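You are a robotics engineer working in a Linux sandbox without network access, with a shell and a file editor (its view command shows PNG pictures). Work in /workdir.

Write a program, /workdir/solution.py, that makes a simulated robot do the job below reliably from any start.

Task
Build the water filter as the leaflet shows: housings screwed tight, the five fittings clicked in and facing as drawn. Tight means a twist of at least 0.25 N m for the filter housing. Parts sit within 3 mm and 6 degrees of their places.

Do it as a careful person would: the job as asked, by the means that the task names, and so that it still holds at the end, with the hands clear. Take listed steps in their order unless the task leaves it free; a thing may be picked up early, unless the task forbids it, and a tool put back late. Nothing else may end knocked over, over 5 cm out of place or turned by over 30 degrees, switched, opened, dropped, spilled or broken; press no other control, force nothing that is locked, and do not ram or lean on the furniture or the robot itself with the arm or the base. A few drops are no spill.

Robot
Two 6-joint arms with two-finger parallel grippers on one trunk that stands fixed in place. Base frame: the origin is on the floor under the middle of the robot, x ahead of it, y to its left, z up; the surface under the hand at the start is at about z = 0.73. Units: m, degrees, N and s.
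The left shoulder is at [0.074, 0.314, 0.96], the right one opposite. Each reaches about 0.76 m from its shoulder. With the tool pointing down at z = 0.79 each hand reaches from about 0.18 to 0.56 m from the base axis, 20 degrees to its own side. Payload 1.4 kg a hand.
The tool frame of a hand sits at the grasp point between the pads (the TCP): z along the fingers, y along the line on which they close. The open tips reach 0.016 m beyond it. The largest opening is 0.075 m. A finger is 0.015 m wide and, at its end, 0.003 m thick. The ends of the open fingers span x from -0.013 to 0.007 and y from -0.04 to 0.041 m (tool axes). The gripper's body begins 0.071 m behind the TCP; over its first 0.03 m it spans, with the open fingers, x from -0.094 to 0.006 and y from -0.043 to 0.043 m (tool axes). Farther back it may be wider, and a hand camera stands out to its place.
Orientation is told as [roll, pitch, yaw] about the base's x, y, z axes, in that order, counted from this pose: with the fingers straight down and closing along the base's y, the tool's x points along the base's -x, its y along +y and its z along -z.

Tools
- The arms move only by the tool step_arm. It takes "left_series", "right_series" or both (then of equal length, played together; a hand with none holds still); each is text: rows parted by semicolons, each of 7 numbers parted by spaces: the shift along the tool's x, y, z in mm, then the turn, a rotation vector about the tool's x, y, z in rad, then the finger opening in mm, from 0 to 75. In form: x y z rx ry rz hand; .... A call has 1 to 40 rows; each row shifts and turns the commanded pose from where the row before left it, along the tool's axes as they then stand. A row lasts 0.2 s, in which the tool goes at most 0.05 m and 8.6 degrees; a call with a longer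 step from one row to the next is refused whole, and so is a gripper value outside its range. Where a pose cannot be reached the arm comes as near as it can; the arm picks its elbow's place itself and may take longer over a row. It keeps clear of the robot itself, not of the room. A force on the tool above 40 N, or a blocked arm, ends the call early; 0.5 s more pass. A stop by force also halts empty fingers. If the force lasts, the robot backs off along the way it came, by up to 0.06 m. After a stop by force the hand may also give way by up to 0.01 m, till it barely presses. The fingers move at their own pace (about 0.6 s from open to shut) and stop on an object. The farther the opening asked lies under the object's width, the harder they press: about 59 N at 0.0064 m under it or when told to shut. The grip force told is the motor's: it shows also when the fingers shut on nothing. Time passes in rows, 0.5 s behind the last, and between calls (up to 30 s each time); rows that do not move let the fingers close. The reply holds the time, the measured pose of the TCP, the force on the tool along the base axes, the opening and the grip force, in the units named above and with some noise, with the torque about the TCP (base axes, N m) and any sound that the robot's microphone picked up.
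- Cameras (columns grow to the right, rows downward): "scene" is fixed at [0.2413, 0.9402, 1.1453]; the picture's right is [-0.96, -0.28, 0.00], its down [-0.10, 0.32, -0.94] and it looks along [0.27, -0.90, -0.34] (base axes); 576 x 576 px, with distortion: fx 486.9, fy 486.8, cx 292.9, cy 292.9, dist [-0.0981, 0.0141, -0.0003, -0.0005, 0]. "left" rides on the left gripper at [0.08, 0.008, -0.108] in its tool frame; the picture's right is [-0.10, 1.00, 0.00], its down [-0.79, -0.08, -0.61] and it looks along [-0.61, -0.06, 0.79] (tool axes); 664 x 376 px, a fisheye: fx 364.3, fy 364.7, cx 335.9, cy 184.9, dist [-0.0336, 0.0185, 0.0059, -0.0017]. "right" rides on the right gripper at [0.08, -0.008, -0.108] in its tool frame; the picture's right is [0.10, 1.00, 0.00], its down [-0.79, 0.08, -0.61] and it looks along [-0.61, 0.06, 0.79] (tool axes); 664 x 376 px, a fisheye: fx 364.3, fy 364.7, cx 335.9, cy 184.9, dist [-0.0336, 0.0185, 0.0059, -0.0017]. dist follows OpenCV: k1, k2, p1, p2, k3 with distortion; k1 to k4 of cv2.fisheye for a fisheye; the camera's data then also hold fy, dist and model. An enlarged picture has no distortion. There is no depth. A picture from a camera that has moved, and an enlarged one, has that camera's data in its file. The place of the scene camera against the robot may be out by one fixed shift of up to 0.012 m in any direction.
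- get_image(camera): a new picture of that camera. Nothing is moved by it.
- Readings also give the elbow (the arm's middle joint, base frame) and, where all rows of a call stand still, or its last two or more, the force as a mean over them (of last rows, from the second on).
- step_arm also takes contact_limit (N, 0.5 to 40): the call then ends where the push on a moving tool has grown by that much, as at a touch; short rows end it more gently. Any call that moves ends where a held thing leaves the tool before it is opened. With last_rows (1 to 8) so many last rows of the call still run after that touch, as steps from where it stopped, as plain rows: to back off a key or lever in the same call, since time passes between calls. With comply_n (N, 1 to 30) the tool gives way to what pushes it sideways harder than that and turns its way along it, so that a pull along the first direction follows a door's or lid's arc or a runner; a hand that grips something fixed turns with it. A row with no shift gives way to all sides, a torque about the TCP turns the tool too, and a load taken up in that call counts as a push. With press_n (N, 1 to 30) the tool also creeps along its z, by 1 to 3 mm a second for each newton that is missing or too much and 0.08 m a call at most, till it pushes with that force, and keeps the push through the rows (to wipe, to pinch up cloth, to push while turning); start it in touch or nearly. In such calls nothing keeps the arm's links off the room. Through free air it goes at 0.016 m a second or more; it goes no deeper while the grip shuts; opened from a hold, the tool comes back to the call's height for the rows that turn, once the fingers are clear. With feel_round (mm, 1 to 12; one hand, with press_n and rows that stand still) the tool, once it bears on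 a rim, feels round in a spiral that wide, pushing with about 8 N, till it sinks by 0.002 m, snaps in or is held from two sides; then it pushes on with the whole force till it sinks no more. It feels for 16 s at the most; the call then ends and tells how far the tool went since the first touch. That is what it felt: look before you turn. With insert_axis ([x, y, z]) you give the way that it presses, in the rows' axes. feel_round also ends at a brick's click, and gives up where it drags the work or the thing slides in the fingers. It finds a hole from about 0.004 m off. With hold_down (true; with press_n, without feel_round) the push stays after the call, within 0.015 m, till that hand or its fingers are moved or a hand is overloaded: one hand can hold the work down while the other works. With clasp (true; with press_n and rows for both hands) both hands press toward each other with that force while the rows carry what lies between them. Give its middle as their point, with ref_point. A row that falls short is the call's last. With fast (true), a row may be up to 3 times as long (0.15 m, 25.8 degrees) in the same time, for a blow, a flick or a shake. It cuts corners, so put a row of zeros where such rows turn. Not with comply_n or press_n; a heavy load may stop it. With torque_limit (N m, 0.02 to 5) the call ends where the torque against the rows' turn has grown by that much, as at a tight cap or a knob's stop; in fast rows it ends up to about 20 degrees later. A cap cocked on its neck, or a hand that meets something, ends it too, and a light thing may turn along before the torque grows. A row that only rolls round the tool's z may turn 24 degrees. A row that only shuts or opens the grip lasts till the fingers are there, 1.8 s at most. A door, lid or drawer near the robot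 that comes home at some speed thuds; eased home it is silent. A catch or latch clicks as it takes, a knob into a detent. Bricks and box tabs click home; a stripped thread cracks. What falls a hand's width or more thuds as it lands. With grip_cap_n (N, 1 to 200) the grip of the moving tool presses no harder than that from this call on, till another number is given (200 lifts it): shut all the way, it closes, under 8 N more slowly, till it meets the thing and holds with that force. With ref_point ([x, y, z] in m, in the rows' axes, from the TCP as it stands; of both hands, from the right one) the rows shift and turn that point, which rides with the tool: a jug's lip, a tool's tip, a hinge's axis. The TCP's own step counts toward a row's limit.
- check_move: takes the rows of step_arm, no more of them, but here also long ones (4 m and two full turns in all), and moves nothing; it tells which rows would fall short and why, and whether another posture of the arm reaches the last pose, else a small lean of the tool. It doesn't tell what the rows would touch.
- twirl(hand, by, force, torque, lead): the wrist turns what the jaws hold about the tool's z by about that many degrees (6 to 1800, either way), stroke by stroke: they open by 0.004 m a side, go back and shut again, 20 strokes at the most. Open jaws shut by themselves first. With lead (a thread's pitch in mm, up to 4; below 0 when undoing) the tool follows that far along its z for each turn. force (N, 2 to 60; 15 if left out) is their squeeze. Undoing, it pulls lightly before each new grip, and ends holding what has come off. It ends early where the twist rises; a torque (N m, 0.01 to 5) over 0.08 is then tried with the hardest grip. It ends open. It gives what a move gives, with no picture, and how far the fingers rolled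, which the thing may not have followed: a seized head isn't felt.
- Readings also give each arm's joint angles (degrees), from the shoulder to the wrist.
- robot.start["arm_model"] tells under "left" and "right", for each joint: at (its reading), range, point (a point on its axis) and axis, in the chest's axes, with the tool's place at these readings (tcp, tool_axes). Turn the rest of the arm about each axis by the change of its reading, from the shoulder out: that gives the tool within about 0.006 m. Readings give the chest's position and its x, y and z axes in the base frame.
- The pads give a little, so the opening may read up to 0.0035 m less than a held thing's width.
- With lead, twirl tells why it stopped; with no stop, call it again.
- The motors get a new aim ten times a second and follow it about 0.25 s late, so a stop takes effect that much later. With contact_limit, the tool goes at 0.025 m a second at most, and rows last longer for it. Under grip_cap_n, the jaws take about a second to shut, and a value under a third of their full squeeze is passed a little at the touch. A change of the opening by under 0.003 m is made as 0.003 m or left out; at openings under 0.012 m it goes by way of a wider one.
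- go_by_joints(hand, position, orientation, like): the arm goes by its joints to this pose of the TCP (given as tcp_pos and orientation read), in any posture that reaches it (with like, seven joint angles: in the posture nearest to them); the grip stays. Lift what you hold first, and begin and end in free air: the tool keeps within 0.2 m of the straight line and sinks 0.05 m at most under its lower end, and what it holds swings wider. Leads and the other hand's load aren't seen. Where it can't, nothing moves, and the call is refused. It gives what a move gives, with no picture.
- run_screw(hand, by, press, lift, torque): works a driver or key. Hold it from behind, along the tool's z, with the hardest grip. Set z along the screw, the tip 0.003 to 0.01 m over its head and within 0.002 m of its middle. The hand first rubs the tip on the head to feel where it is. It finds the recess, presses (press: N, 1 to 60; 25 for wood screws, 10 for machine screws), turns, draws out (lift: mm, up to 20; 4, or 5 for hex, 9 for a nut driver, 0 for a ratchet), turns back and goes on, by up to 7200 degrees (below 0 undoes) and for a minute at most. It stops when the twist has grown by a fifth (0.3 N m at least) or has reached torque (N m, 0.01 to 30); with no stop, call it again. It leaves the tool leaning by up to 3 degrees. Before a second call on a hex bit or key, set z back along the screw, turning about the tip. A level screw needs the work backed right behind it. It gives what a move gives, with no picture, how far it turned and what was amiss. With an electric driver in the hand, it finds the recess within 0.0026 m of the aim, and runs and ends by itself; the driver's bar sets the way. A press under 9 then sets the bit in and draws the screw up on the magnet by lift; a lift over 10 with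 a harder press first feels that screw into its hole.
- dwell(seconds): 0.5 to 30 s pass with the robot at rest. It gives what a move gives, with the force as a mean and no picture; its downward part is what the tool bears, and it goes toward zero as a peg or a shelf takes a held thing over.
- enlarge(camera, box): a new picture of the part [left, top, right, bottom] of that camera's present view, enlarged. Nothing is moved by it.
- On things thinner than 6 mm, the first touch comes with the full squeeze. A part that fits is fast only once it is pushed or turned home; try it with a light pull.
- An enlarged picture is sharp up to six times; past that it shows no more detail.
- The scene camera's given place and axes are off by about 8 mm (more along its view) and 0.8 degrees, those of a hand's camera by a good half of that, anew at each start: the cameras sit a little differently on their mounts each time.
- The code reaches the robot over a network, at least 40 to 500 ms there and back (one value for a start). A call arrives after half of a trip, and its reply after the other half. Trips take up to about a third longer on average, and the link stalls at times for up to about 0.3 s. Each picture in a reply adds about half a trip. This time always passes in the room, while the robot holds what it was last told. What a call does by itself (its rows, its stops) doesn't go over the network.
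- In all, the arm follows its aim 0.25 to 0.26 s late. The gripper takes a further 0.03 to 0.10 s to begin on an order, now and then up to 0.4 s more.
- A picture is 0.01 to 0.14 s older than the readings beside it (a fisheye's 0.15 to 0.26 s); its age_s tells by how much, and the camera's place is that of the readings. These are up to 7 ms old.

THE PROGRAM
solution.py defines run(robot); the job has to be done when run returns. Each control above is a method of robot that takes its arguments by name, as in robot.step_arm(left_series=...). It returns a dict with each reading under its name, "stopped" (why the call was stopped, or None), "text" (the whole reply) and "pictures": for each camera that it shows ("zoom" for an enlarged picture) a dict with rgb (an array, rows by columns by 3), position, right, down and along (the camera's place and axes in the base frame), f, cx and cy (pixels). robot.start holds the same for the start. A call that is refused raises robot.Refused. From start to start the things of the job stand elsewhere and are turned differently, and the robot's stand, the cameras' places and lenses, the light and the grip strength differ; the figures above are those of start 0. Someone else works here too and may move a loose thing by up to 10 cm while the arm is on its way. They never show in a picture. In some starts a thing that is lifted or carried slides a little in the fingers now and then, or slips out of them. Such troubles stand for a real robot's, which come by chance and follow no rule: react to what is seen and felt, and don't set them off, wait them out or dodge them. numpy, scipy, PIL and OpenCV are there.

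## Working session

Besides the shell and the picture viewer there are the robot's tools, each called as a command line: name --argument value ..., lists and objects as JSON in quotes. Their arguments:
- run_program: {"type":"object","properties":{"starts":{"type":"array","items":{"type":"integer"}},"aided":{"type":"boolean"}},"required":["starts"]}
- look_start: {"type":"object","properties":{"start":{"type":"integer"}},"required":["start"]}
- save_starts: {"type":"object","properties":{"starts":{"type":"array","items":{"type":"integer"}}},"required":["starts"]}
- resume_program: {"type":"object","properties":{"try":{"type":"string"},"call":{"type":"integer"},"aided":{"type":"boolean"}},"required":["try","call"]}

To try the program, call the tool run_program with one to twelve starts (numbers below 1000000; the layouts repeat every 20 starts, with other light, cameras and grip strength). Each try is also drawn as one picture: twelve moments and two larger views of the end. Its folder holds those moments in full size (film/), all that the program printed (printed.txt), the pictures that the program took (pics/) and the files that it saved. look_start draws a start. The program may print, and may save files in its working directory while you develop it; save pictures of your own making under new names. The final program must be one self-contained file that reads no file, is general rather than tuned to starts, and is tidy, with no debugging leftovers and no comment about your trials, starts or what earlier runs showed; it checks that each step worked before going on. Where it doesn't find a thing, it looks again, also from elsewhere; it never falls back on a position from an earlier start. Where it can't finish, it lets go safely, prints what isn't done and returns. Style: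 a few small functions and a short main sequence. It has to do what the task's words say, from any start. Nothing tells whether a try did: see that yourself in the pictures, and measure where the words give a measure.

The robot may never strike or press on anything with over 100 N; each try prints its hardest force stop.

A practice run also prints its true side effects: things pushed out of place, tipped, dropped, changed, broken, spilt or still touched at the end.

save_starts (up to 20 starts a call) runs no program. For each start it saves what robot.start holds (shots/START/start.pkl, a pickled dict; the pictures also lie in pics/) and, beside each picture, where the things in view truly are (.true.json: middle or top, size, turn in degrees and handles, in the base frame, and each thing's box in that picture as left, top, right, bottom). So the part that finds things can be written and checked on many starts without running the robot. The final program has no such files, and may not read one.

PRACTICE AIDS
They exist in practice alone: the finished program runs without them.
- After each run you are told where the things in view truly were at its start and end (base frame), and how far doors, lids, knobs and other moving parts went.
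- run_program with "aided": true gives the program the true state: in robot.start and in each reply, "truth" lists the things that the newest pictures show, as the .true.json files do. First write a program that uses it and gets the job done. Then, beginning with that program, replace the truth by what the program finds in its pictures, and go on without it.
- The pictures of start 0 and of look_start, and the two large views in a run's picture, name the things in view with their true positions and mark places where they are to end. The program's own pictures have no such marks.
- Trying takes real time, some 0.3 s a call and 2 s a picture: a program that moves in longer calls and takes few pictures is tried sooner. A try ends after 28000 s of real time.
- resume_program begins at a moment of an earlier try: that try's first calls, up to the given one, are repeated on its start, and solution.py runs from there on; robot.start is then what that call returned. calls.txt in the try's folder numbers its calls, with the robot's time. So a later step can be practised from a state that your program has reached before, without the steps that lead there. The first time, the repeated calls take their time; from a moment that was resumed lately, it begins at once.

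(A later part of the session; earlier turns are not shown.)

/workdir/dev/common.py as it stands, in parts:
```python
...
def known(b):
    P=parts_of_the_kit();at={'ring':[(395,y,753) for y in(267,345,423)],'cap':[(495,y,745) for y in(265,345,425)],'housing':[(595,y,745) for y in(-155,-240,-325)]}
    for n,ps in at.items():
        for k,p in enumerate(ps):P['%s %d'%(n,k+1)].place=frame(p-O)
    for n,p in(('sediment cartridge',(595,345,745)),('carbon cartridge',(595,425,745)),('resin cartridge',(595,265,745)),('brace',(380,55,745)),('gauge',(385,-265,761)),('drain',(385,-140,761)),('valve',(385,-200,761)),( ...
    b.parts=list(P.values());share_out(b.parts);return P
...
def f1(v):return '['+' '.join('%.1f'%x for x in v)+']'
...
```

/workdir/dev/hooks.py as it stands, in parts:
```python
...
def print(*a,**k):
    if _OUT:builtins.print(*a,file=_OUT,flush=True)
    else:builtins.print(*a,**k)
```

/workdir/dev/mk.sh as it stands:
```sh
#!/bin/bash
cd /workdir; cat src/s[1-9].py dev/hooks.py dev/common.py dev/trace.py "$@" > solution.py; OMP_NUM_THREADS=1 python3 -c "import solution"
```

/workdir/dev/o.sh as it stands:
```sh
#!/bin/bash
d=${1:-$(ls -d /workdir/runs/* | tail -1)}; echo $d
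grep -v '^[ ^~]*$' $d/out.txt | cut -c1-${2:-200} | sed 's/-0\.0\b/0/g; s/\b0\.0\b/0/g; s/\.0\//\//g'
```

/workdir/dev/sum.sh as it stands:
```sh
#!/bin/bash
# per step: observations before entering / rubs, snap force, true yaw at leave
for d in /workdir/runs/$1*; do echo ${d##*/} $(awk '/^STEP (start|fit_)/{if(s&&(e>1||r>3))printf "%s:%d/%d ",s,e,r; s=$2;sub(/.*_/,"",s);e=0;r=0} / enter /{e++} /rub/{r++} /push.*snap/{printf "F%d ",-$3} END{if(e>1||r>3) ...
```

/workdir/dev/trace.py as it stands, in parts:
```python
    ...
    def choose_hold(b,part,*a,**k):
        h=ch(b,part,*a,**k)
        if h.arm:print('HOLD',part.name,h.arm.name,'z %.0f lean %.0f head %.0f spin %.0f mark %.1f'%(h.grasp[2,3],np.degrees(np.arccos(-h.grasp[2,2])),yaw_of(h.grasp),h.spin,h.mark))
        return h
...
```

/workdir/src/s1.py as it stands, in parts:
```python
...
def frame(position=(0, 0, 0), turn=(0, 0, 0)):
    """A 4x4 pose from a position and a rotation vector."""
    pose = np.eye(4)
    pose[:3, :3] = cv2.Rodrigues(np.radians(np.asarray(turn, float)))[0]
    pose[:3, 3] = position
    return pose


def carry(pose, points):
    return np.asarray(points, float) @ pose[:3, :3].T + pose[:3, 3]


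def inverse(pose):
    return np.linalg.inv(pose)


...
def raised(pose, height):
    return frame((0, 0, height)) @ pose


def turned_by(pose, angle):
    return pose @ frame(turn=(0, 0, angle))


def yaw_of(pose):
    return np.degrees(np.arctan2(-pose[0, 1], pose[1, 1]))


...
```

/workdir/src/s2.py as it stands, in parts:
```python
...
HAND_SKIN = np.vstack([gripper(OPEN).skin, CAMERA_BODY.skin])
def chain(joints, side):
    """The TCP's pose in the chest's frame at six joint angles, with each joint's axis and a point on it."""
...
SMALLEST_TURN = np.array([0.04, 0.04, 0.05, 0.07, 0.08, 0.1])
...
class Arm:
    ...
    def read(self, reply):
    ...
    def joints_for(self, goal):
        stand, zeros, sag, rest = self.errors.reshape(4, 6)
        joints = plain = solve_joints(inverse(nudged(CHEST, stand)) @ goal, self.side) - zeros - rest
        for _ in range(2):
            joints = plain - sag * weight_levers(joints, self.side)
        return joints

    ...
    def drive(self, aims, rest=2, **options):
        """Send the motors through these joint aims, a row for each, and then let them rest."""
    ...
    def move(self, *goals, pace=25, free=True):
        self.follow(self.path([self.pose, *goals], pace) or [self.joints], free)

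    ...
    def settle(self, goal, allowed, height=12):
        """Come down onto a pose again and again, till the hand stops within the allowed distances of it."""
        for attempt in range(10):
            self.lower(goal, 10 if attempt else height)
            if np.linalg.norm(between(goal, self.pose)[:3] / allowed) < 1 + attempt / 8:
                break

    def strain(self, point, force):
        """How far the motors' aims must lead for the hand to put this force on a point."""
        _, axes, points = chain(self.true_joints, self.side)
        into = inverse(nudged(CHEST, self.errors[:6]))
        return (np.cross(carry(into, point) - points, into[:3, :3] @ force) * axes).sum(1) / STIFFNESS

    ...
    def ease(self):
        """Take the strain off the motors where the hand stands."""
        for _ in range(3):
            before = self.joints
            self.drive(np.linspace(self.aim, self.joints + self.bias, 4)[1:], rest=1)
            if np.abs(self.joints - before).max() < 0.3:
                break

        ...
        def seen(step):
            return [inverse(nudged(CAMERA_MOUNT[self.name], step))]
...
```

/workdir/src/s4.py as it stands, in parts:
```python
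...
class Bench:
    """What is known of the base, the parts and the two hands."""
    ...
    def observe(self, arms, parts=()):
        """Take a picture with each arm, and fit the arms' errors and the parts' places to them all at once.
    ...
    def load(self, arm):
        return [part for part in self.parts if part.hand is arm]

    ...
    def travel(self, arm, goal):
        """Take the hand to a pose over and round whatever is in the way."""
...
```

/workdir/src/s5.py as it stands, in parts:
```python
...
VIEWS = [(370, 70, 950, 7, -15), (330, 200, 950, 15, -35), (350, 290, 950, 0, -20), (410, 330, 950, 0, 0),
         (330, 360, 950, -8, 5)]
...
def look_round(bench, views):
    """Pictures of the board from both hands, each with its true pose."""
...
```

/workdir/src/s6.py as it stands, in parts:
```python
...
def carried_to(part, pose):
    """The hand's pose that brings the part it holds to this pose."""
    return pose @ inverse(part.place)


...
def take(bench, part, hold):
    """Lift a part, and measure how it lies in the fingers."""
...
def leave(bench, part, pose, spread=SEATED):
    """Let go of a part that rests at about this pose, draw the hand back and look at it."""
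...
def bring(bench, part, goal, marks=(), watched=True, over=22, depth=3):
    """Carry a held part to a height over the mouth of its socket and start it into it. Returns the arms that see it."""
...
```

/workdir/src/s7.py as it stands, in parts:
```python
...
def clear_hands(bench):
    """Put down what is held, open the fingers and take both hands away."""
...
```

```bash
cd /workdir && dev/sum.sh 042; for s in 15 9 5 2 3; do echo $s; dev/o.sh runs/042_start$s 150 | sed -n '/STEP face_by/,$p' | grep -v trial; done; dev/o.sh runs/042_start18 170 | sed -n '/STEP start_fitting_tap/,$p' | grep -v "rub\|look_round" | head -50
```

```text
042_start15 F28 valve:5/23 F24 F24 END t0 cpu139
042_start18 F32 valve:6/35 F28 tap:13/60 END t1260 cpu493
Trying again: the left arm was held up (row 20 (row 20: the arm would meet the other arm; short by 0.013 m and 3.0 degrees)).
Trying again: the left arm was held up (row 20 (row 20: the arm would meet the other arm; short by 0.009 m and 2.0 degrees)).
Trying again: the left arm was held up (row 19 (row 19: the arm would meet the other arm; short by 0.019 m and 5.0 degrees)).
GAVE UP the left arm was held up (row 20 (row 20: the arm would meet the other arm; short by 0.003 m and 1.0 degrees))
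Trying again: the tap is not where it was.
GAVE UP not found: tap
Traceback (most recent call last):
TypeError: 'NoneType' object is not subscriptable
042_start2 F32 valve:5/19 F24 F28 END t0 cpu136
042_start3 F28 F24 F24 END t0 cpu130
042_start5 F28 F24 F24 END t0 cpu134
042_start9 F32 valve:4/14 F24 F28 END t0 cpu131
15
STEP face_by_touch_tap call 206 t466 cpu137
HOLD tap right z 106 lean 30 head 90 spin 0 mark -14.1
 209 seize b0.87 [-1.0 -0.7 0.2] tap 0.72 d[-0.1 0 -1.3] at[-45.9 -122.2 1.1 0.3 -1.4 2.1]  w56.8
 218 leave b0.95 [-0.7 0.4 0.2] tap 0.79 d[-0.2 0.1 -0.8] at[-45.7 -121.9 -0.8 -0.7 0.3 -1.4]  w25.6
END t0 cpu139
9
STEP face_by_touch_tap call 190 t456 cpu129
HOLD tap right z 106 lean 30 head 90 spin 0 mark -14.1
 193 seize b0.88 [0.9 -1.0 -0.5] tap 0.71 d[0.2 0 -0.1] at[-45.4 -122.0 0 0.2 0 0]  w56.9
    ~ 197 face_by_touch 90 [-2.7 0.1 -0.4] M 0 w11.6
    ~ 198 face_by_touch 90 [-5.7 0.2 -0.3] M 0.01 w11.6
    ~ 199 face_by_touch 90 [-8.3 0.6 -0.3] M -0.04 w11.8
    ~ 200 face_by_touch 90 [-11.0 0.6 -0.4] M -0.02 w11.8
    ~ 201 face_by_touch 90 [-13.5 0.8 -0.4] M 0.07 w12.0
    ~ 202 face_by_touch 90 [-16.0 0.8 -0.4] M 0.12 w12.1
 207 leave b0.98 [0.4 0.9 -0.4] tap 0.74 d[0.2 0 -0.6] at[-45.3 -122.0 -0.6 -0.5 -0.1 0.3]  w25.1
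END t0 cpu131
5
STEP face_by_touch_tap call 143 t369 cpu132
HOLD tap right z 106 lean 30 head 90 spin 0 mark -16.9
 146 seize b0.86 [0.8 -2.6 -0.8] tap 0.74 d[0.2 0.1 -1.1] at[-45.3 -121.9 -0.8 -0.6 -0.6 -0.8]  w57.0
    ~ 152 face_by_touch 89 [-2.4 0 0] M 0 w11.5
    ~ 153 face_by_touch 89 [-4.7 0 0] M -0.04 w11.5
    ~ 154 face_by_touch 89 [-6.7 0.3 0] M -0.04 w11.8
    ~ 155 face_by_touch 89 [-8.8 0.5 -0.2] M -0.04 w11.8
    ~ 156 face_by_touch 89 [-10.8 0.6 -0.2] M 0.07 w11.8
    ~ 157 face_by_touch 89 [-12.7 0.6 -0.2] M 0.14 w11.8
 161 leave b0.95 [0 -1.7 -0.5] tap 0.78 d[0.1 -0.1 -0.2] at[-45.4 -122.1 -0.2 -0.4 -0.3 0.3]  w26.0
END t0 cpu134
2
STEP face_by_touch_tap call 202 t445 cpu134
HOLD tap right z 106 lean 30 head 90 spin 0 mark -12.3
 205 seize b0.88 [-0.7 -1.3 -0.9] tap 0.84 d[0.3 0.1 -0.7] at[-45.3 -122.1 -0.1 -0.2 0 -1.0]  w56.9
    ~ 209 face_by_touch 89 [-0.8 -0.5 -0.1] M 0.03 w11.4
 213 leave b0.99 [1.4 -2.5 0.1] tap 0.74 d[-0.5 0 -0.5] at[-46.0 -122.0 -0.5 -0.3 1.2 -1.9]  w25.4
END t0 cpu136
3
STEP face_by_touch_tap call 154 t348 cpu127
HOLD tap right z 106 lean 30 head 90 spin 0 mark -15.8
 157 seize b0.86 [-1.2 -0.4 -1.7] tap 0.73 d[0.1 -0.1 -0.6] at[-45.5 -122.2 -0.2 0 -0.3 -1.0]  w56.8
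    ~ 161 face_by_touch 89 [-8.4 -0.6 -0.3] M -0.03 w11.9
    ~ 162 face_by_touch 89 [-15.9 -0.6 -0.1] M 0.06 w12.6
    ~ 163 face_by_touch 89 [-22.9 -0.6 0] M 0.16 w13.3
    ~ 164 face_by_touch 89 [-28.4 -1.2 0.1] M 0.13 w13.9
    ~ 165 face_by_touch 89 [-29.0 -2.9 0.1] M 0.12 w14.3
 170 leave b0.98 [-3.6 0.2 -0.3] tap 0.69 d[-0.5 0.1 -0.9] at[-46.0 -121.9 -0.9 -0.3 -0.4 -3.7]  w25.2
END t0 cpu130
STEP start_fitting_tap call 195 t472 cpu137
HOLD tap right z 42 lean 55 head -20 spin 0 mark -10.0
 198 seize b1.00 [0.3 -0.5 0.9] tap 0.73 d[1.7 -0.2 -0.2] at[-50.2 -229.7 -14.4 1.6 -0.3 -0.9]  w30.8
 205 take b0.99 [0.6 -0.9 0.5] tap 0.77 d[0.2 -0.1 -2.1] at[-55.0 -230.8 23.6 -0.3 0.9 -0.2]  w11.0
  # 207  {'left hand out of reach, approached as far as the arm can': 'row 20 (row 20: the arm would meet the other arm; short by 0.013 m and 3.0 degrees)'}
Trying again: the left arm was held up (row 20 (row 20: the arm would meet the other arm; short by 0.013 m and 3.0 degrees)).
  # 210  {'left hand out of reach, approached as far as the arm can': 'row 1 (row 1: the arm would meet the other arm; short by 0.008 m and 1.0 degrees)'}
 214 put_back b0.97 [0.1 0.9 0.5] tap 0.83 d[0 -0.1 0] at[-46.3 -229.4 15.4 0.2 -0.5 -1.1]  w11.0
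 216 enter b0.97 [0.7 -2.3 0.3] tap 0.74 d[-0.3 -0.4 0.8] at[-47.8 -231.6 8.7 -0.2 0.3 -2.1]  w11.0
    ~ 222 sink -21 [-0.7 -0.2 3.7] M 0.07 w11.0
 226 leave b1.00 [0.3 -0.8 0.4] tap 0.65 d[0.8 -1.9 0] at[-49.2 -230.9 -14.4 0.5 -0.1 1.1]  w26.0
HOLD tap right z 42 lean 55 head -20 spin 0 mark -10.1
 235 seize b0.94 [0.8 -1.7 0.9] tap 0.63 d[1.2 -0.1 -0.1] at[-48.0 -231.1 -14.5 0.7 -0.2 -0.6]  w32.0
 243 take b1.00 [0.4 -0.4 0.4] tap 0.82 d[0.9 -0.1 -3.4] at[-52.2 -230.4 25.9 0.4 1.5 -1.6]  w11.0
  # 245  {'left hand out of reach, approached as far as the arm can': 'row 20 (row 20: the arm would meet the other arm; short by 0.009 m and 2.0 degrees)'}
Trying again: the left arm was held up (row 20 (row 20: the arm would meet the other arm; short by 0.009 m and 2.0 degrees)).
  # 249  {'left hand out of reach, approached as far as the arm can': 'row 1 (row 1: the arm would meet the other arm; short by 0.007 m and 1.0 degrees)'}
 253 put_back b0.97 [-0.2 1.4 0.2] tap 0.72 d[-1.5 -0.1 2.0] at[-42.5 -229.6 14.5 0.2 -1.5 -0.5]  w11.0
 255 enter b0.95 [0.2 0.1 0.3] tap 0.70 d[1.2 -0.3 -1.7] at[-49.3 -232.1 7.9 0.1 1.1 -1.2]  w11.0
 264 enter b1.00 [0.5 -0.8 0.3] tap 0.75 d[-0.1 -0.1 0.3] at[-47.1 -232.4 7.8 -0.1 0.5 -1.5]  w11.0
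    ~ 268 sink -19 [-1.5 0.9 4.4] M 0.06 w11.0
 272 leave b0.97 [0.2 -1.0 0.4] tap 0.55 d[0.8 -1.1 -0.2] at[-47.1 -231.9 -14.7 0.3 0 -3.5]  w26.0
HOLD tap right z 42 lean 55 head -20 spin 0 mark -10.8
 281 seize b1.00 [0 0.4 0.3] tap 0.63 d[-0.2 0.1 -0.1] at[-47.3 -231.8 -14.8 0.6 -0.2 -2.0]  w32.0
 288 take b1.00 [0.5 -0.9 0.4] tap 0.64 d[1.1 -0.2 -3.6] at[-51.7 -231.4 23.0 0.1 2.4 -0.6]  w10.8
  # 290  {'left hand out of reach, approached as far as the arm can': 'row 19 (row 19: the arm would meet the other arm; short by 0.019 m and 5.0 degrees)'}
Trying again: the left arm was held up (row 19 (row 19: the arm would meet the other arm; short by 0.019 m and 5.0 degrees)).
  # 295  {'left hand out of reach, approached as far as the arm can': 'row 1 (row 1: the arm would meet the other arm; short by 0.008 m and 1.0 degrees)'}
 299 put_back b0.96 [0.5 -0.9 0.3] tap 0.70 d[0.3 -0.2 -0.4] at[-45.7 -229.7 11.6 -0.3 0.1 -2.4]  w10.8
 301 enter b0.99 [0.1 -0.7 0.1] tap 0.79 d[-0.1 -0.1 0.3] at[-46.8 -229.4 6.8 -0.1 0.7 -2.6]  w10.8
 309 enter b0.98 [0.1 0.2 0.2] tap 0.69 d[0.2 0 -0.4] at[-47.4 -229.3 7.0 0.3 0.2 -1.8]  w10.8
 319 enter b0.96 [0.3 0.6 0.4] tap 0.78 d[0 0 -0.1] at[-48.3 -232.0 5.5 -0.1 0.4 -2.0]  w10.8
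    ~ 325 sink -23 [-2.5 0.9 4.1] M 0.04 w10.8
 329 leave b0.95 [-1.0 -1.0 1.3] tap 0.74 d[1.8 -3.6 -0.4] at[-44.9 -233.9 -15.2 0.4 0 1.1]  w25.8
HOLD tap right z 42 lean 55 head -20 spin 0 mark -9.9
 338 seize b1.00 [0.4 0.6 0.3] tap 0.54 d[-0.6 1.4 -0.3] at[-45.6 -232.5 -15.4 0.5 -0.1 2.8]  w31.8
 345 take b0.99 [0.3 -0.3 0.3] tap 0.67 d[1.2 -0.2 -4.3] at[-49.0 -229.4 25.6 0.4 2.5 1.1]  w10.8
  # 347  {'left hand out of reach, approached as far as the arm can': 'row 20 (row 20: the arm would meet the other arm; short by 0.003 m and 1.0 degrees)'}
GAVE UP the left arm was held up (row 20 (row 20: the arm would meet the other arm; short by 0.003 m and 1.0 degrees))
  # 350  {'left hand out of reach, approached as far as the arm can': 'row 1 (row 1: the arm would meet the other arm; short by 0.009 m and 1.0 degrees)'}
 354 put_back b0.95 [0.5 0.4 0.4] tap 0.75 d[0.8 0.3 -3.1] at[-44.3 -225.5 12.3 0.9 0.6 3.4]  w10.8
 356 enter b0.97 [-0.1 0.5 -0.1] tap 0.70 d[-0.4 -0.3 0.8] at[-44.5 -232.6 4.6 -0.1 1.1 1.2]  w10.8
 365 enter b0.95 [0.7 -1.7 0.2] tap 0.74 d[0.4 0.2 -0.9] at[-45.2 -230.6 7.7 0.2 -0.3 3.5]  w10.8
 374 enter b0.99 [0.4 -0.1 0.3] tap 0.70 d[-0.2 0 0.1] at[-44.5 -229.9 5.9 0 -0.5 3.7]  w10.8
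 387 enter b0.98 [0.1 0.8 0.2] tap 0.71 d[0 0 0] at[-45.1 -229.3 6.4 0 -0.3 3.3]  w10.8
 398 enter b0.98 [0.4 -0.9 0.3] tap 0.68 d[0.1 -0.2 0.5] at[-46.2 -231.3 5.0 -0.2 1.1 1.4]  w10.8
 413 enter b0.97 [0.1 0.1 0] tap 0.74 d[0.4 0.3 -0.9] at[-45.9 -230.1 7.9 0.2 -0.1 3.6]  w10.8
 428 enter b0.99 [0.3 -0.6 0.2] tap 0.79 d[-0.5 -0.5 1.1] at[-43.9 -231.7 7.4 -0.3 0.6 1.4]  w10.8
STEP click_in_tap call 451 t1082 cpu159
HOLD tap right z 42 lean 55 head -20 spin 0 mark -9.7
```

```bash
cd /workdir && export OMP_NUM_THREADS=1 && dev/o.sh runs/042_start18 170 | sed -n '/STEP start_fitting_valve/,/STEP face_valve/p' | awk '/rub/{r++; if(r%3!=1)next} {print}' | head -40; grep -h "valve" runs/039*/out.txt | grep "enter\|bring" | cut -c1-150; cat > dev/t5.py <<'E'
exec(open('/workdir/dev/ob.py').read())
def skel(q,side):
    P,ax,pts=chain(q,side);return np.vstack([pts[1:5],carry(P,[(-44,0,-70),(0,0,0)])]),P
def dist(A,B):
    a=np.vstack([np.linspace(p,q,12) for p,q in zip(A,A[1:])]);b=np.vstack([np.linspace(p,q,12) for p,q in zip(B,B[1:])]);D=np.linalg.norm(a[:,None]-b,axis=2);i,j=np.unravel_index(D.argmin(),D.shape);return '%.0f (seg %.1f %.1f)'%(D.min(),i/12,j/12)
for d in sorted(glob.glob('runs/04[12]_*')):
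    L=pickle.load(open(d+'/log.pkl','rb'));best=[]
    for e in L:
        r=e['r']
        if 'left_joint angles' not in r:continue
        (A,PA),(B,PB)=[skel(np.delete(r[h+'_joint angles'],2),s) for h,s in(('left',1),('right',-1))]
        cam=np.linalg.norm(carry(PA,HAND_SKIN[::5])[:,None]-carry(PB,HAND_SKIN[::5]),axis=2).min()
        t=dist(A,B)+' skin %.0f'%cam
        if any('out of reach' in k for k in r):print(d[5:],e['n'],'MEET',t)
        else:best.append((int(t.split()[0]),e['n'],t))
    print(d[5:],min(best))
E
python3 dev/t5.py
```

```text
STEP start_fitting_valve call 29 t79 cpu116
HOLD valve right z 24 lean 35 head -0 spin 0 mark -6.6
 31 seize b0.92 [0.6 1.7 0.2] valve 0.95 d[-0.1 -0.3 0.5] at[-146.9 -254.9 -14.3 0 0.1 -0.3]  w57.0
 37 take b0.92 [1.1 -1.5 0.3] valve 0.61 d[1.2 0 0.9] at[-144.7 -254.0 28.3 0.1 -1.3 -0.3]  w37.2
  eye [-97.8 106.5 62.1]
 41 bring b0.91 [1.1 -0.5 0.6] [2.1 2.4 -1.8] valve 0.80 d[-0.6 0.1 0.6] at[-49.1 -60.6 31.9 0 -2.2 0.5]  w37.2
 44 enter b0.90 [-0.5 -0.4 -0.5] [0.1 0 0] valve 0.83 d[-0.2 0 0.1] at[-48.6 -58.7 21.8 0 -0.3 0.1]  w37.2
    rub 47 [-1.6 -0.5 1.9 -0.2 0.1 0.1]
 54 enter b0.91 [-0.2 -0.4 -0.1] [0.4 -0.4 0.6] valve 0.86 d[-0.2 0 0.1] at[-45.8 -59.0 22.4 0.1 -0.5 0]  w37.2
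    rub 61 [-3.1 -1.3 2.0 -0.3 0.5 0.2]
 68 enter b0.87 [0.8 -0.2 0] [0.1 -0.1 0.1] valve 0.83 d[0.2 0.1 -0.1] at[-45.2 -59.2 21.7 -0.1 0.5 0.1]  w37.2
    rub 72 [-1.4 -1.8 1.8 -0.6 0 0]
    rub 75 [-1.4 -1.5 1.9 -0.4 -0.4 -0.2]
 82 enter b0.91 [-0.3 0.5 -0.2] [0.4 -0.5 0.7] valve 0.83 d[-0.1 -0.1 0.1] at[-46.0 -59.5 21.3 -0.1 -0.1 -0.4]  w37.2
    rub 86 [-2.2 -2.2 1.5 -0.4 0.5 0.2]
    rub 89 [-1.8 -0.9 2.0 -0.4 -0.1 0]
 96 enter b0.91 [-0.6 1.4 0.2] [0 0 0.1] valve 0.81 d[0.1 0.1 -0.3] at[-43.8 -59.7 23.0 0 -0.3 0]  w37.2
    rub 100 [-1.7 -0.2 2.0 -0.3 0.4 0.3]
    rub 103 [-1.7 -0.3 2.1 -0.3 -0.2 0]
    rub 106 [-2.8 1.3 2.0 0.2 -0.6 0.1]
 114 enter b0.91 [0.5 -0.6 -0.2] [0 0 0.1] valve 0.80 d[0.1 0 0] at[-44.6 -60.8 22.4 0.2 0.7 -0.3]  w37.2
    rub 117 [-2.4 -1.6 1.8 -0.1 0.2 0.1]
    rub 120 [-1.9 -1.5 2.0 -0.4 -0.2 -0.1]
    rub 123 [-2.5 -1.4 2.0 -0.1 -0.4 0.2]
    push 128 -4 [0.5 0.4 1.1 -0.1 -0.1 0] 
STEP click_in_valve call 129 t317 cpu128
    push 131 -10 [0.6 -0.1 1.1 -0.2 -0.1 0] 
    push 133 -24 [-0.1 0.9 0.3 -0.5 -0.3 0.1] 
    push 135 -28 [-0.6 1.1 0.3 -0.4 -0.4 0] 
  # 136  {'heard': 'snap'}
    push 137 -32 [-0.4 -0.3 -1.8 -0.3 -0.3 -0.3] snap
 141 leave b0.91 [0.2 -0.3 0] valve 0.89 d[-0.3 -0.2 0.2] at[-45.8 -60.2 0.2 -0.2 0.3 0.9]  w51.2
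STEP face_valve call 142 t344 cpu129
 751 bring b0.93 [0.7 0.7 -0.2] [-0.2 0.1 -0.4] valve 0.78 d[0.8 0.3 -1.1] at[-45.7 -61.9 37.9 -0.3 -0.2 0.3]  w37.2
 754 enter b0.94 [-0.1 -0.3 -0.4] [-0.0 -0.2 0.0] valve 0.79 d[0.1 -0.0 -0.3] at[-45.7 -60.1 23.6 0.0 -0.1 0.1]  w37.2
 712 bring b0.88 [-0.5 0.7 -0.9] [-1.0 0.3 -0.7] valve 0.87 d[0.1 -0.4 0.0] at[-45.4 -62.0 38.3 -0.2 0.6 -0.1]  w37.2
 715 enter b0.87 [-0.1 -0.0 -0.1] [-0.1 -0.1 0.1] valve 0.82 d[0.3 0.4 -0.8] at[-45.2 -60.7 22.9 -0.2 0.0 0.1]  w37.2
 720 bring b0.85 [1.0 0.1 -0.0] [-0.2 0.6 -0.5] valve 0.81 d[-0.2 0.3 0.5] at[-48.0 -59.3 34.7 0.1 0.5 -0.1]  w37.1
 723 enter b0.88 [-1.3 0.8 -0.8] [-0.0 -0.0 0.0] valve 0.76 d[-0.0 0.1 0.1] at[-48.0 -59.2 21.9 0.1 0.5 -0.0]  w37.1
 705 bring b0.92 [0.9 -0.9 0.4] [0.6 0.8 -1.2] valve 0.79 d[0.4 0.2 -0.5] at[-47.4 -59.2 30.9 0.4 1.3 -0.2]  w36.9
 708 enter b0.91 [-0.7 0.2 -0.6] [0.0 -0.1 -0.0] valve 0.77 d[-0.1 -0.1 0.1] at[-46.0 -57.2 21.6 0.2 -0.4 -0.2]  w36.9
041_start1 (168, 49, '168 (seg 4.9 4.9) skin 84')
041_start15 (153, 86, '153 (seg 4.9 4.5) skin 70')
041_start17 (162, 77, '162 (seg 4.9 4.5) skin 74')
041_start18 (164, 81, '164 (seg 4.9 4.5) skin 76')
041_start5 (163, 40, '163 (seg 4.9 4.9) skin 87')
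041_start9 (158, 45, '158 (seg 4.9 4.9) skin 66')
042_start15 (106, 142, '106 (seg 4.9 4.9) skin 32')
042_start18 207 MEET 169 (seg 4.2 3.2) skin 62
042_start18 210 MEET 167 (seg 4.2 3.2) skin 60
042_start18 245 MEET 169 (seg 4.2 3.2) skin 62
042_start18 249 MEET 169 (seg 4.2 3.2) skin 62
042_start18 290 MEET 174 (seg 4.2 3.2) skin 68
042_start18 295 MEET 175 (seg 4.2 3.2) skin 69
042_start18 347 MEET 169 (seg 4.2 3.3) skin 62
042_start18 350 MEET 168 (seg 4.2 3.3) skin 61
042_start18 (162, 140, '162 (seg 4.9 4.9) skin 69')
042_start2 (115, 136, '115 (seg 4.9 4.9) skin 31')
042_start3 (156, 64, '156 (seg 4.9 4.9) skin 69')
042_start5 (131, 78, '131 (seg 4.9 4.9) skin 48')
042_start9 (161, 120, '161 (seg 4.9 4.9) skin 72')
```

```bash
cd /workdir && export OMP_NUM_THREADS=1 && cat > dev/t6.py <<'E'
exec(open('/workdir/dev/ob.py').read())
rows=[]
for d in sorted(glob.glob('runs/0*')):
    try:L=pickle.load(open(d+'/log.pkl','rb'))
    except Exception:continue
    for e in L:
        r=e['r']
        if 'left_joint angles' not in r:continue
        q=[np.delete(r[h+'_joint angles'],2) for h in('left','right')];(PA,_,A),(PB,_,B)=chain(q[0],1),chain(q[1],-1)
        if np.linalg.norm(PA[:3,3]-PB[:3,3])>330:continue
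        m=any('out of reach' in k and 'other arm' in str(v) for k,v in r.items())
        rows.append((d[5:],e['n'],m,PA,PB,A,B))
        if m and e['n'] in(207,347) or m and not d.startswith('runs/042'):print(d[5:],e['n'],'L tcp',f1(PA[:3,3]),'cam',f1(carry(PA,(85,0,-117))),'wr',f1(A[4]),'j4',f1(A[3]),'el',f1(A[2]),'\n     R tcp',f1(PB[:3,3]),'cam',f1(carry(PB,(85,0,-117))),'wr',f1(B[4]),'j4',f1(B[3]),'el',f1(B[2]),'\n  L in R',f1(carry(inverse(PB),PA[:3,3])),'R in L',f1(carry(inverse(PA),PB[:3,3])),'Rwr in L',f1(carry(inverse(PA),B[4])),'Rj4 in L',f1(carry(inverse(PA),B[3])))
pickle.dump(rows,open('/tmp/rows.pkl','wb'));print(len(rows))
E
python3 dev/t6.py | head -40; grep -l check_move runs/*/calls.txt | head -3
```

```text
runs/004_start10/calls.txtTraceback (most recent call last):
  File "/workdir/dev/t6.py", line 7, in <module>
    r=e['r']
      ~^^^^^
TypeError: string indices must be integers, not 'str'
```

```bash
cd /workdir && export OMP_NUM_THREADS=1 && sed -i "s#glob.glob('runs/0\*')#glob.glob('runs/0[34]*')#; s#    for e in L:#    for e in (L if isinstance(L,list) else []):#" dev/t6.py && python3 dev/t6.py | head -40; grep -i -A3 "check_move\|fall short\|reach" runs/004_start10/printed.txt | head -12 | cut -c1-400
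```

```text
032_start4 67 L tcp [440.6 -167.2 -101.8] cam [317.0 -92.2 -102.0] wr [353.3 -100.7 31.3] j4 [318.7 -53.5 75.8] el [184.0 130.6 183.4] 
     R tcp [329.7 -239.6 19.7] cam [233.5 -255.6 126.4] wr [354.2 -233.7 190.4] j4 [346.2 -235.5 263.4] el [100.2 -290.9 263.1] 
  L in R [-107.5 53.0 133.9] R in L [-56.0 -129.4 -111.3] Rwr in L [-205.4 -126.6 -197.5] Rj4 in L [-260.5 -138.6 -244.7]
042_start18 207 L tcp [458.9 136.5 -31.8] cam [425.5 254.4 45.0] wr [452.8 157.0 139.4] j4 [436.9 162.8 210.9] el [200.6 248.8 230.0] 
     R tcp [479.9 -62.4 -107.9] cam [344.9 -10.6 -113.2] wr [374.3 -20.0 21.7] j4 [343.7 -47.2 82.8] el [185.2 -188.5 218.9] 
  L in R [-14.3 177.1 -119.3] R in L [-154.4 -33.9 144.2] Rwr in L [-138.5 -123.8 -2.2] Rj4 in L [-177.9 -160.5 -52.2]
042_start18 347 L tcp [462.7 126.8 -33.5] cam [433.4 245.8 43.2] wr [455.8 147.3 137.7] j4 [439.9 153.4 209.2] el [205.1 244.0 226.5] 
     R tcp [481.0 -66.6 -107.6] cam [345.1 -18.4 -118.7] wr [368.9 -26.7 17.3] j4 [334.8 -56.8 75.1] el [181.5 -192.5 222.4] 
  L in R [-20.4 176.1 -108.7] R in L [-150.7 -28.0 140.5] Rwr in L [-137.8 -126.3 -0.7] Rj4 in L [-179.4 -165.8 -46.7]
2434
dict_keys(['stopped', 'text', 'left hand would fall short', 'truth', 'pictures'])
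left hand would fall short: row 1 (row 1: joint 4 at its end (1 is at the shoulder); short by 0.158 m and 0.0 degrees; no clear posture reaches the last pose from here; it does with the tool turned by [21.0, -21.0, 0.0] degrees about the base axes)
dict_keys(['stopped', 'text', 'taken', 'truth', 'pictures']) dict_keys(['left'])
taken
dict_keys(['stopped', 'text', 'clock', 'left_tcp_pos', 'left_orientation', 'left_ft_force', 'left_mean force', 'left_moment', 'left_width', 'left_finger_force', 'left_joint angles', 'left_elbow', 'right_tcp_pos', 'right_orientation', 'right_ft_force', 'right_mean force', 'right_moment', 'right_width', 'right_finger_force', 'right_joint angles', 'right_elbow', 'chest position', 'chest axes', 'truth
```

```bash
cd /workdir && export OMP_NUM_THREADS=1 && cat > dev/t7.py <<'E'
exec(open('/workdir/dev/ob.py').read())
rows=pickle.load(open('/tmp/rows.pkl','rb'))
for name,G,H in(('G-G',[(-44,0,-100)],[(-44,0,-100)]),('G-axis',[(-44,0,-100)],np.linspace((0,0,0),(-44,0,-100),5)),('rail-axis',np.linspace((-44,-80,-100),(-44,80,-100),7),np.linspace((0,0,0),(-44,0,-100),5)),('wr-axis',[(-44,0,-167)],np.linspace((0,0,0),(-44,0,-167),7))):
    f=[(min(np.linalg.norm(carry(P,G)[:,None]-carry(Q,H),axis=2).min() for P,Q in((r[3],r[4]),(r[4],r[3]))),r) for r in rows]
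    print(name,'meet',sorted(int(d) for d,r in f if r[2]));seen=set()
    for d,r in sorted([x for x in f if not x[1][2]],key=lambda x:x[0]):
        if r[0] not in seen and len(seen)<5:seen.add(r[0]);print('    ',int(d),r[0],r[1],f1(carry(inverse(r[4]),r[3][:3,3])),f1(carry(inverse(r[3]),r[4][:3,3])))
E
python3 dev/t7.py
```

```text
G-G meet [170, 196, 197, 197, 197, 198, 199, 204, 204]
     145 032_start4 80 [-108.0 83.8 63.2] [-14.2 -141.8 -48.6]
     156 042_start15 142 [-16.2 103.1 17.4] [-78.0 -3.5 71.4]
     163 042_start2 136 [-13.7 111.7 23.0] [-89.6 -10.7 71.0]
     169 039_start18 755 [-76.0 10.6 95.7] [-18.9 -121.0 -6.8]
     174 039_start15 770 [51.2 133.0 -11.1] [-113.8 -23.7 83.2]
G-axis meet [130, 175, 176, 176, 176, 177, 179, 183, 184]
     128 032_start4 65 [-100.5 57.7 125.8] [-55.6 -127.5 -99.5]
     144 042_start15 146 [-26.3 102.8 10.5] [-69.8 -5.3 80.4]
     146 039_start18 763 [-69.0 10.5 103.2] [-28.1 -120.6 -14.2]
     153 042_start2 144 [-29.4 113.3 10.8] [-77.9 -11.7 87.2]
     161 039_start19 768 [-59.5 -0.8 114.6] [-55.3 -116.0 12.5]
rail-axis meet [52, 96, 97, 97, 98, 100, 102, 106, 107]
     48 032_start4 65 [-100.5 57.7 125.8] [-55.6 -127.5 -99.5]
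     83 039_start18 763 [-69.0 10.5 103.2] [-28.1 -120.6 -14.2]
     88 042_start15 147 [-25.7 102.7 10.7] [-70.0 -5.2 80.0]
     91 041_start15 87 [-6.8 152.4 -40.7] [-94.9 4.2 126.1]
     91 035_start7 260 [32.2 146.2 -31.3] [-122.1 -6.4 92.0]
wr-axis meet [140, 180, 182, 182, 182, 182, 183, 185, 186]
     142 032_start4 65 [-100.5 57.7 125.8] [-55.6 -127.5 -99.5]
     180 042_start18 211 [-14.6 175.0 -118.8] [-152.3 -32.3 144.0]
     182 039_start15 767 [40.0 136.8 -65.3] [-88.9 -5.4 129.0]
     191 036_start7 346 [-183.8 33.8 143.5] [147.8 -75.9 -167.1]
     191 042_start9 181 [-5.6 181.3 -115.9] [-153.8 -16.9 149.6]
```

```bash
cd /workdir && for d in runs/042_start{15,9,2,3,5} runs/039_start{15,18,19,4}; do echo $d; dev/o.sh $d 170 | sed -n '/STEP [a-z_]*_valve/,/push/p' | awk '/HOLD/{print} /enter|take/{printf "\n%s %s ", $2,$0~/at\[/?substr($0,index($0,"at["),36):""} /rub|push/{printf " (%s %s %s)",$3~/^-4/?"P "$4:$3,$3~/^-4/?$5:$4,$3~/^-4/?$6:$5}' | tr -d '[' | head -9; echo; done
```

```text
runs/042_start15
HOLD valve right z 24 lean 35 head -0 spin 0 mark -7.8

take at-145.1 -254.5 27.6 1.0 -2.5 -0.5] 
enter at-47.0 -60.1 20.7 0.4 -0.2 0.1]  w  (-4.2 -0.5 1.7) (-4.0 0.2 2.0) (-3.6 1.3 1.9)
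enter at-46.6 -62.4 20.4 -0.2 -0.3 0.2]    (-2.5 -0.6 1.9) (-3.8 0.3 1.9) (-3.8 1.1 1.4)
enter at-44.4 -61.6 21.8 0.1 0.4 0]  w37.  (-2.7 -0.2 1.7) (-2.8 0.9 1.8) (-1.9 0.5 1.4) (-2.9 0.5 1.9) (-1.7 -0.7 1.5) (-2.0 0.8 1.7)
enter at-46.3 -57.6 21.6 0.1 0.5 0.2]  w3  (-2.6 0.3 1.9) (-2.6 1.0 2.2) (-2.5 1.1 1.7) (-2.4 1.0 2.3) (0.7 -0.5 0.2) (0.8 -0.1 0.8)
enter at-46.2 -59.9 22.1 -0.4 -0.8 0.3]    (-4.5 -2.5 1.5) (-1.6 0.4 1.6) (-1.6 0.9 1.1) (-1.8 1.0 1.7) (1.5 -0.5 -3.5) (P 0.7 0.2 1.4) (-10 0.5 1.0)HOLD elbow right z 22 lean 42 head 77 spin -27 mark -45.6


runs/042_start9
HOLD valve right z 24 lean 35 head -0 spin 0 mark -7.0

take at-141.9 -254.8 27.2 0.7 -2.0 0.5]  
enter at-46.0 -61.6 22.0 0.3 -1.9 -0.5] T  (-2.3 -0.9 2.3) (-1.9 -0.3 2.8) (-2.2 0.4 2.3)
enter at-44.4 -58.9 23.2 -0.5 -0.3 0.5] T  (-2.8 -1.4 2.4) (-2.5 -1.3 2.6) (-2.8 -0.3 2.3)
enter at-45.3 -60.3 22.7 0 0 0] T-44,-61,  (-2.7 -2.3 1.9) (-2.4 -1.6 2.2) (-2.4 -0.6 2.0) (-2.5 -0.5 2.1) (-1.4 -1.5 1.9) (-2.5 0.2 2.0)
enter at-45.0 -59.1 22.7 0.2 0.3 0.1] T-4  (-2.3 -1.0 2.1) (-0.6 0.7 -6.0) (P -0.5 0.6 0.9) (-10 -1.3 1.6)HOLD elbow right z 22 lean 42 head 77 spin -27 mark -39.0

take at-146.8 -383.7 27.9 1.4 0.2 -2.5]  

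runs/042_start2
HOLD valve right z 24 lean 35 head -0 spin 0 mark -7.0

take at-144.1 -254.1 29.2 0.5 -2.5 -0.7] 
enter at-47.4 -59.3 22.4 0 0.6 0]  w37.2  (-4.4 -1.8 1.8) (-4.3 -1.2 2.4) (-2.9 -0.8 2.1)
enter at-45.9 -59.6 23.7 0.1 -0.3 0.1]  w  (-5.1 -2.0 2.2) (-3.2 0.4 2.1) (-3.3 0.9 1.8)
enter at-45.0 -60.3 21.9 0.1 -1.0 -0.1]    (-3.9 -2.1 1.1) (-3.3 -0.6 1.6) (-2.6 -0.4 1.4) (-3.2 -0.6 1.4) (-3.0 -0.7 1.3) (-2.7 -0.6 1.2)
enter at-44.5 -59.9 21.6 -0.1 0.5 -0.1]    (-1.8 -1.3 2.3) (-2.3 -0.3 2.1) (-2.2 0 1.9) (-2.2 -0.9 2.5) (-2.1 -0.1 2.0) (-1.8 0.6 2.1)
enter at-43.5 -60.0 23.0 0.1 -0.7 -0.1]    (0.2 -0.4 -4.0) (P 0.4 0 1.9) (-10 0.3 -0.1)HOLD elbow right z 22 lean 42 head 77 spin -27 mark -46.3


runs/042_start3
HOLD valve right z 24 lean 35 head -0 spin 0 mark -6.4

take at-147.1 -254.8 32.5 0.2 -1.4 -0.5] 
enter at-45.6 -60.2 21.0 0.1 0 -0.2]  w37  (-2.7 -2.1 2.0) (0.1 -0.3 -2.1) (P 0 0.4 -0.2) (-10 0.3 0.4)HOLD elbow right z 22 lean 42 head 77 spin -27 mark -47.0

take at-140.1 -388.8 28.5 1.2 -1.4 -2.9] 
enter at-45.6 122.6 22.0 -0.8 -0.1 -26.7]  (-1.7 -0.9 1.9) (0.1 -0.4 -7.8) (P 0.8 -0.4 0.9)
runs/042_start5
HOLD valve right z 24 lean 35 head -0 spin 0 mark -5.7

take at-148.2 -254.1 33.7 0 1.2 -0.4]  w 
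enter at-45.3 -59.2 20.7 -0.3 -1.4 0]  w3  (-0.5 -0.6 -5.7) (P -0.2 -0.5 -0.4) (-10 0 -0.5)HOLD elbow right z 22 lean 45 head 77 spin -27 mark -46.5

take at-148.4 -387.2 27.4 -2.8 0 -2.2] T 
enter at-46.0 123.8 23.8 0 -1.4 -25.8] T-  (-1.6 -0.2 -6.6) (P -2.0 1.0 -0.3)
runs/039_start15
HOLD valve right z 24 lean 35 head -0 spin 0 mark -8.0

take at-142.1 -256.5 27.7 0.6 -4.9 0.4]  
enter at-45.7 -60.1 23.6 0 -0.1 0.1]  w37  (0.2 -0.8 -2.1) (P 0.8 -0.9 2.0)
runs/039_start18
HOLD valve right z 24 lean 35 head -0 spin 0 mark -6.6

take at-139.5 -252.7 33.2 0.7 -5.1 0.8]  
enter at-45.2 -60.7 22.9 -0.2 0 0.1]  w37  (-0.1 -0.1 -5.5) (P 0.3 -0.7 1.8)
runs/039_start19
HOLD valve right z 24 lean 35 head -0 spin 0 mark -6.9

take at-147.2 -254.9 27.7 -0.1 -4.0 0.6] 
enter at-48.0 -59.2 21.9 0.1 0.5 0]  w37.  (-0.2 0.4 -0.3) (0.5 0.4 -6.5) (P 0.4 0.8 0.5)
runs/039_start4
HOLD valve right z 24 lean 35 head -0 spin 0 mark -5.2

take at-142.8 -254.9 18.7 1.9 -3.0 0]  w 
enter at-46.0 -57.2 21.6 0.2 -0.4 -0.2]    (0.7 -0.9 -4.3) (P 1.4 -1.1 0.9)
```

```bash
cd /workdir && sed -n '/^def spiral/,/^def bring/p;/^SPIRAL/,/^$/p' runs/039_start4/solution.py; sed -n '/^def enter/,/^def bring/p' runs/039_start4/solution.py | head -30; sed -n '/    def rub(self/,/    def push/p' runs/039_start4/solution.py; for f in runs/039*/out.txt runs/04[012]*/out.txt; do awk '/^STEP/{s=$2;sub(/.*_/,"",s);sub(/[0-9]/,"",s)} /^HOLD/{h=substr($3,1,1) $7} /rub/{gsub(/\[/,"");n[s h]++; if($5>0.5){x[s h]+=$3;y[s h]+=$4;m[s h]++}} END{for(k in n)print k,n[k],m[k]+0,x[k]+0,y[k]+0}' $f; done | awk '{c[$1]++;n[$1]+=$2;m[$1]+=$3;x[$1]+=$4;y[$1]+=$5} END{for(k in n)printf "%s runs %d rubs %d failing %d mean %.1f %.1f\n",k,c[k],n[k],m[k],x[k]/(m[k]+1e-9),y[k]/(m[k]+1e-9)}' | sort
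```

```text
def spiral(radius=3, turns=3, count=34):
    share = np.linspace(0, 1, count)
    angle = 2 * np.pi * turns * share
    return radius * np.sqrt(share)[:, None] * np.c_[np.cos(angle), np.sin(angle), 0 * angle]


def enter(bench, part, mouth, arms, marks=(), depth=3):
    """Bring a held part down into its socket, which it meets at the pose mouth, by sliding it round on the rim."""
    arm = part.hand
    for _ in range(8):
        arm.lower(carried_to(part, raised(mouth, 8)), 10)
        check_grip(part)
        bench.observe(arms, [part, *marks])
        arm.settle(carried_to(part, raised(mouth, 2.5)), (1.3, 1.3, 2), 8)
        for offsets in (spiral()[:8], spiral()[7:20], spiral()[19:]):
            arm.rub(carried_to(part, raised(mouth, -2)), mouth[:3, 3], offsets, 2.5)
            if height_over(part, mouth) < -depth:
                return arm.ease()
        arm.ease()
        arm.move(raised(arm.pose, 10), pace=4)
    raise Trouble(f"the {part.name} does not go in")


def bring(bench, part, goal, marks=(), watched=True, over=22, depth=3):
def enter(bench, part, mouth, arms, marks=(), depth=3):
    """Bring a held part down into its socket, which it meets at the pose mouth, by sliding it round on the rim."""
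    arm = part.hand
    for _ in range(8):
        arm.lower(carried_to(part, raised(mouth, 8)), 10)
        check_grip(part)
        bench.observe(arms, [part, *marks])
        arm.settle(carried_to(part, raised(mouth, 2.5)), (1.3, 1.3, 2), 8)
        for offsets in (spiral()[:8], spiral()[7:20], spiral()[19:]):
            arm.rub(carried_to(part, raised(mouth, -2)), mouth[:3, 3], offsets, 2.5)
            if height_over(part, mouth) < -depth:
                return arm.ease()
        arm.ease()
        arm.move(raised(arm.pose, 10), pace=4)
    raise Trouble(f"the {part.name} does not go in")


def bring(bench, part, goal, marks=(), watched=True, over=22, depth=3):
    def rub(self, pose, point, offsets, force):
        """Slide a point that the hand holds through these offsets from a pose, bearing down on it lightly."""
        last, aims = self.joints_for(frame(offsets[0]) @ pose), []
        for offset, step in zip(offsets[1:], np.diff(offsets, axis=0)):
            joints = self.joints_for(frame(offset) @ pose)
            drag = 0.4 * step / np.linalg.norm(step) - (0, 0, 1)
            lead = 0.8 * self.friction * np.clip((joints - last) / SMALLEST_TURN, -1, 1)
            aims.append(joints + self.bias + lead + self.strain(point, force * drag))
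            last = joints
        self.drive(aims, rest=0)

    def push(self, pose, point, force):
bracel45 runs 4 rubs 4 failing 0 mean 0.0 0.0
cap1lean runs 4 rubs 5 failing 1 mean -1.4 -1.9
cap2lean runs 4 rubs 8 failing 4 mean 1.0 -1.4
cap3lean runs 4 rubs 6 failing 2 mean -1.0 -1.3
carboncartridgeclean runs 4 rubs 4 failing 0 mean 0.0 0.0
drainl45 runs 3 rubs 5 failing 0 mean 0.0 0.0
drainr35 runs 1 rubs 1 failing 0 mean 0.0 0.0
elbowr42 runs 7 rubs 8 failing 1 mean -1.7 -0.9
elbowr45 runs 15 rubs 247 failing 230 mean -0.7 -0.5
elbowr50 runs 1 rubs 2 failing 1 mean -0.6 -0.4
gaugel50 runs 15 rubs 17 failing 0 mean 0.0 0.0
gauger45 runs 2 rubs 3 failing 1 mean -2.6 0.1
housing1lean runs 4 rubs 4 failing 0 mean 0.0 0.0
housing2lean runs 4 rubs 4 failing 0 mean 0.0 0.0
housing3lean runs 4 rubs 4 failing 0 mean 0.0 0.0
resincartridgeclean runs 4 rubs 4 failing 0 mean 0.0 0.0
sedimentcartridgeclean runs 4 rubs 4 failing 0 mean 0.0 0.0
tapl57 runs 2 rubs 7 failing 5 mean 0.2 -0.9
tapr45 runs 2 rubs 4 failing 2 mean -1.2 0.9
tapr55 runs 6 rubs 68 failing 59 mean 2.1 1.1
tapr57 runs 11 rubs 22 failing 10 mean 0.4 -0.3
valver35 runs 10 rubs 99 failing 87 mean -2.3 -0.4
```

```bash
cd /workdir && export OMP_NUM_THREADS=1
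cat > dev/e23.py <<'E'
def trial(robot):
    b=Bench(robot);P=known(b);parts=b.parts;b.parts=[];look_round(b,VIEWS[:3]);b.parts=parts
    for n in('valve','tap','gauge','elbow'):
        p=P[n];hold=choose_hold(b,p,p.goal,35,spin_cost=15);take(b,p,hold);a=hold.arm
        mouth=frame((0,18 if n!='elbow' else -18,14))@turned_by(p.goal,hold.spin);b.travel(a,carried_to(p,raised(mouth,20)));b.observe([a],[p])
        H=frame(turn=(0,0,yaw_of(hold.grasp)+hold.spin));tip=lambda:carry(inverse(H),carry(p.pose,(0,0,-14))-carry(mouth,(0,0,-14)))
        for depth,N,drag,amp in((1,1.5,.4,3),(1,1.5,.8,3),(2,2.5,.4,3),(2,2.5,.8,3),(0,2.5,.6,3),(2,0,0,5)):
            at=lambda x,y,z:carried_to(p,frame(carry(H,(x,y,z)))@mouth)
            a.settle(at(3,0,2.5),(1.3,1.3,2),8);out=[tip()];last=a.joints_for(at(3,0,2.5));aims=[]
            path=[[(3,0,.5),(3,0,-depth)]]+[[(3-.6*k,(-1)**k*amp*u,-depth) for u in(-.33,.33,1)] for k in range(1,11)]
            for k,st in enumerate(path):
                aims=[]
                for x,y,z in st:
                    j=a.joints_for(at(x,y,z));lead=.8*a.friction*np.clip((j-last)/SMALLEST_TURN,-1,1);last=j
                    aims.append(j+a.bias+lead+(k>0)*a.strain(carry(mouth,(0,0,-14)),carry(H,(0,(-1)**k*drag*N,-N))))
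                a.drive(aims,rest=0);out.append(tip())
            print('ZZ',n,depth,N,drag,' '.join('%.1f,%.1f'%tuple(v[:2]) for v in out),'z %.1f %.1f'%(out[1][2],out[-1][2]));a.ease();a.move(raised(a.pose,10),pace=4)
        b.travel(a,carried_to(p,raised(turned_by(p.goal,hold.spin),36)))
        try:bring(b,p,turned_by(p.goal,hold.spin),watched=False);leave(b,p,raised(turned_by(p.goal,hold.spin),2.5))
        except Trouble as t:print('GAVE UP',t);clear_hands(b)
E
dev/mk.sh dev/e23.py
```

```text
(no output)
```

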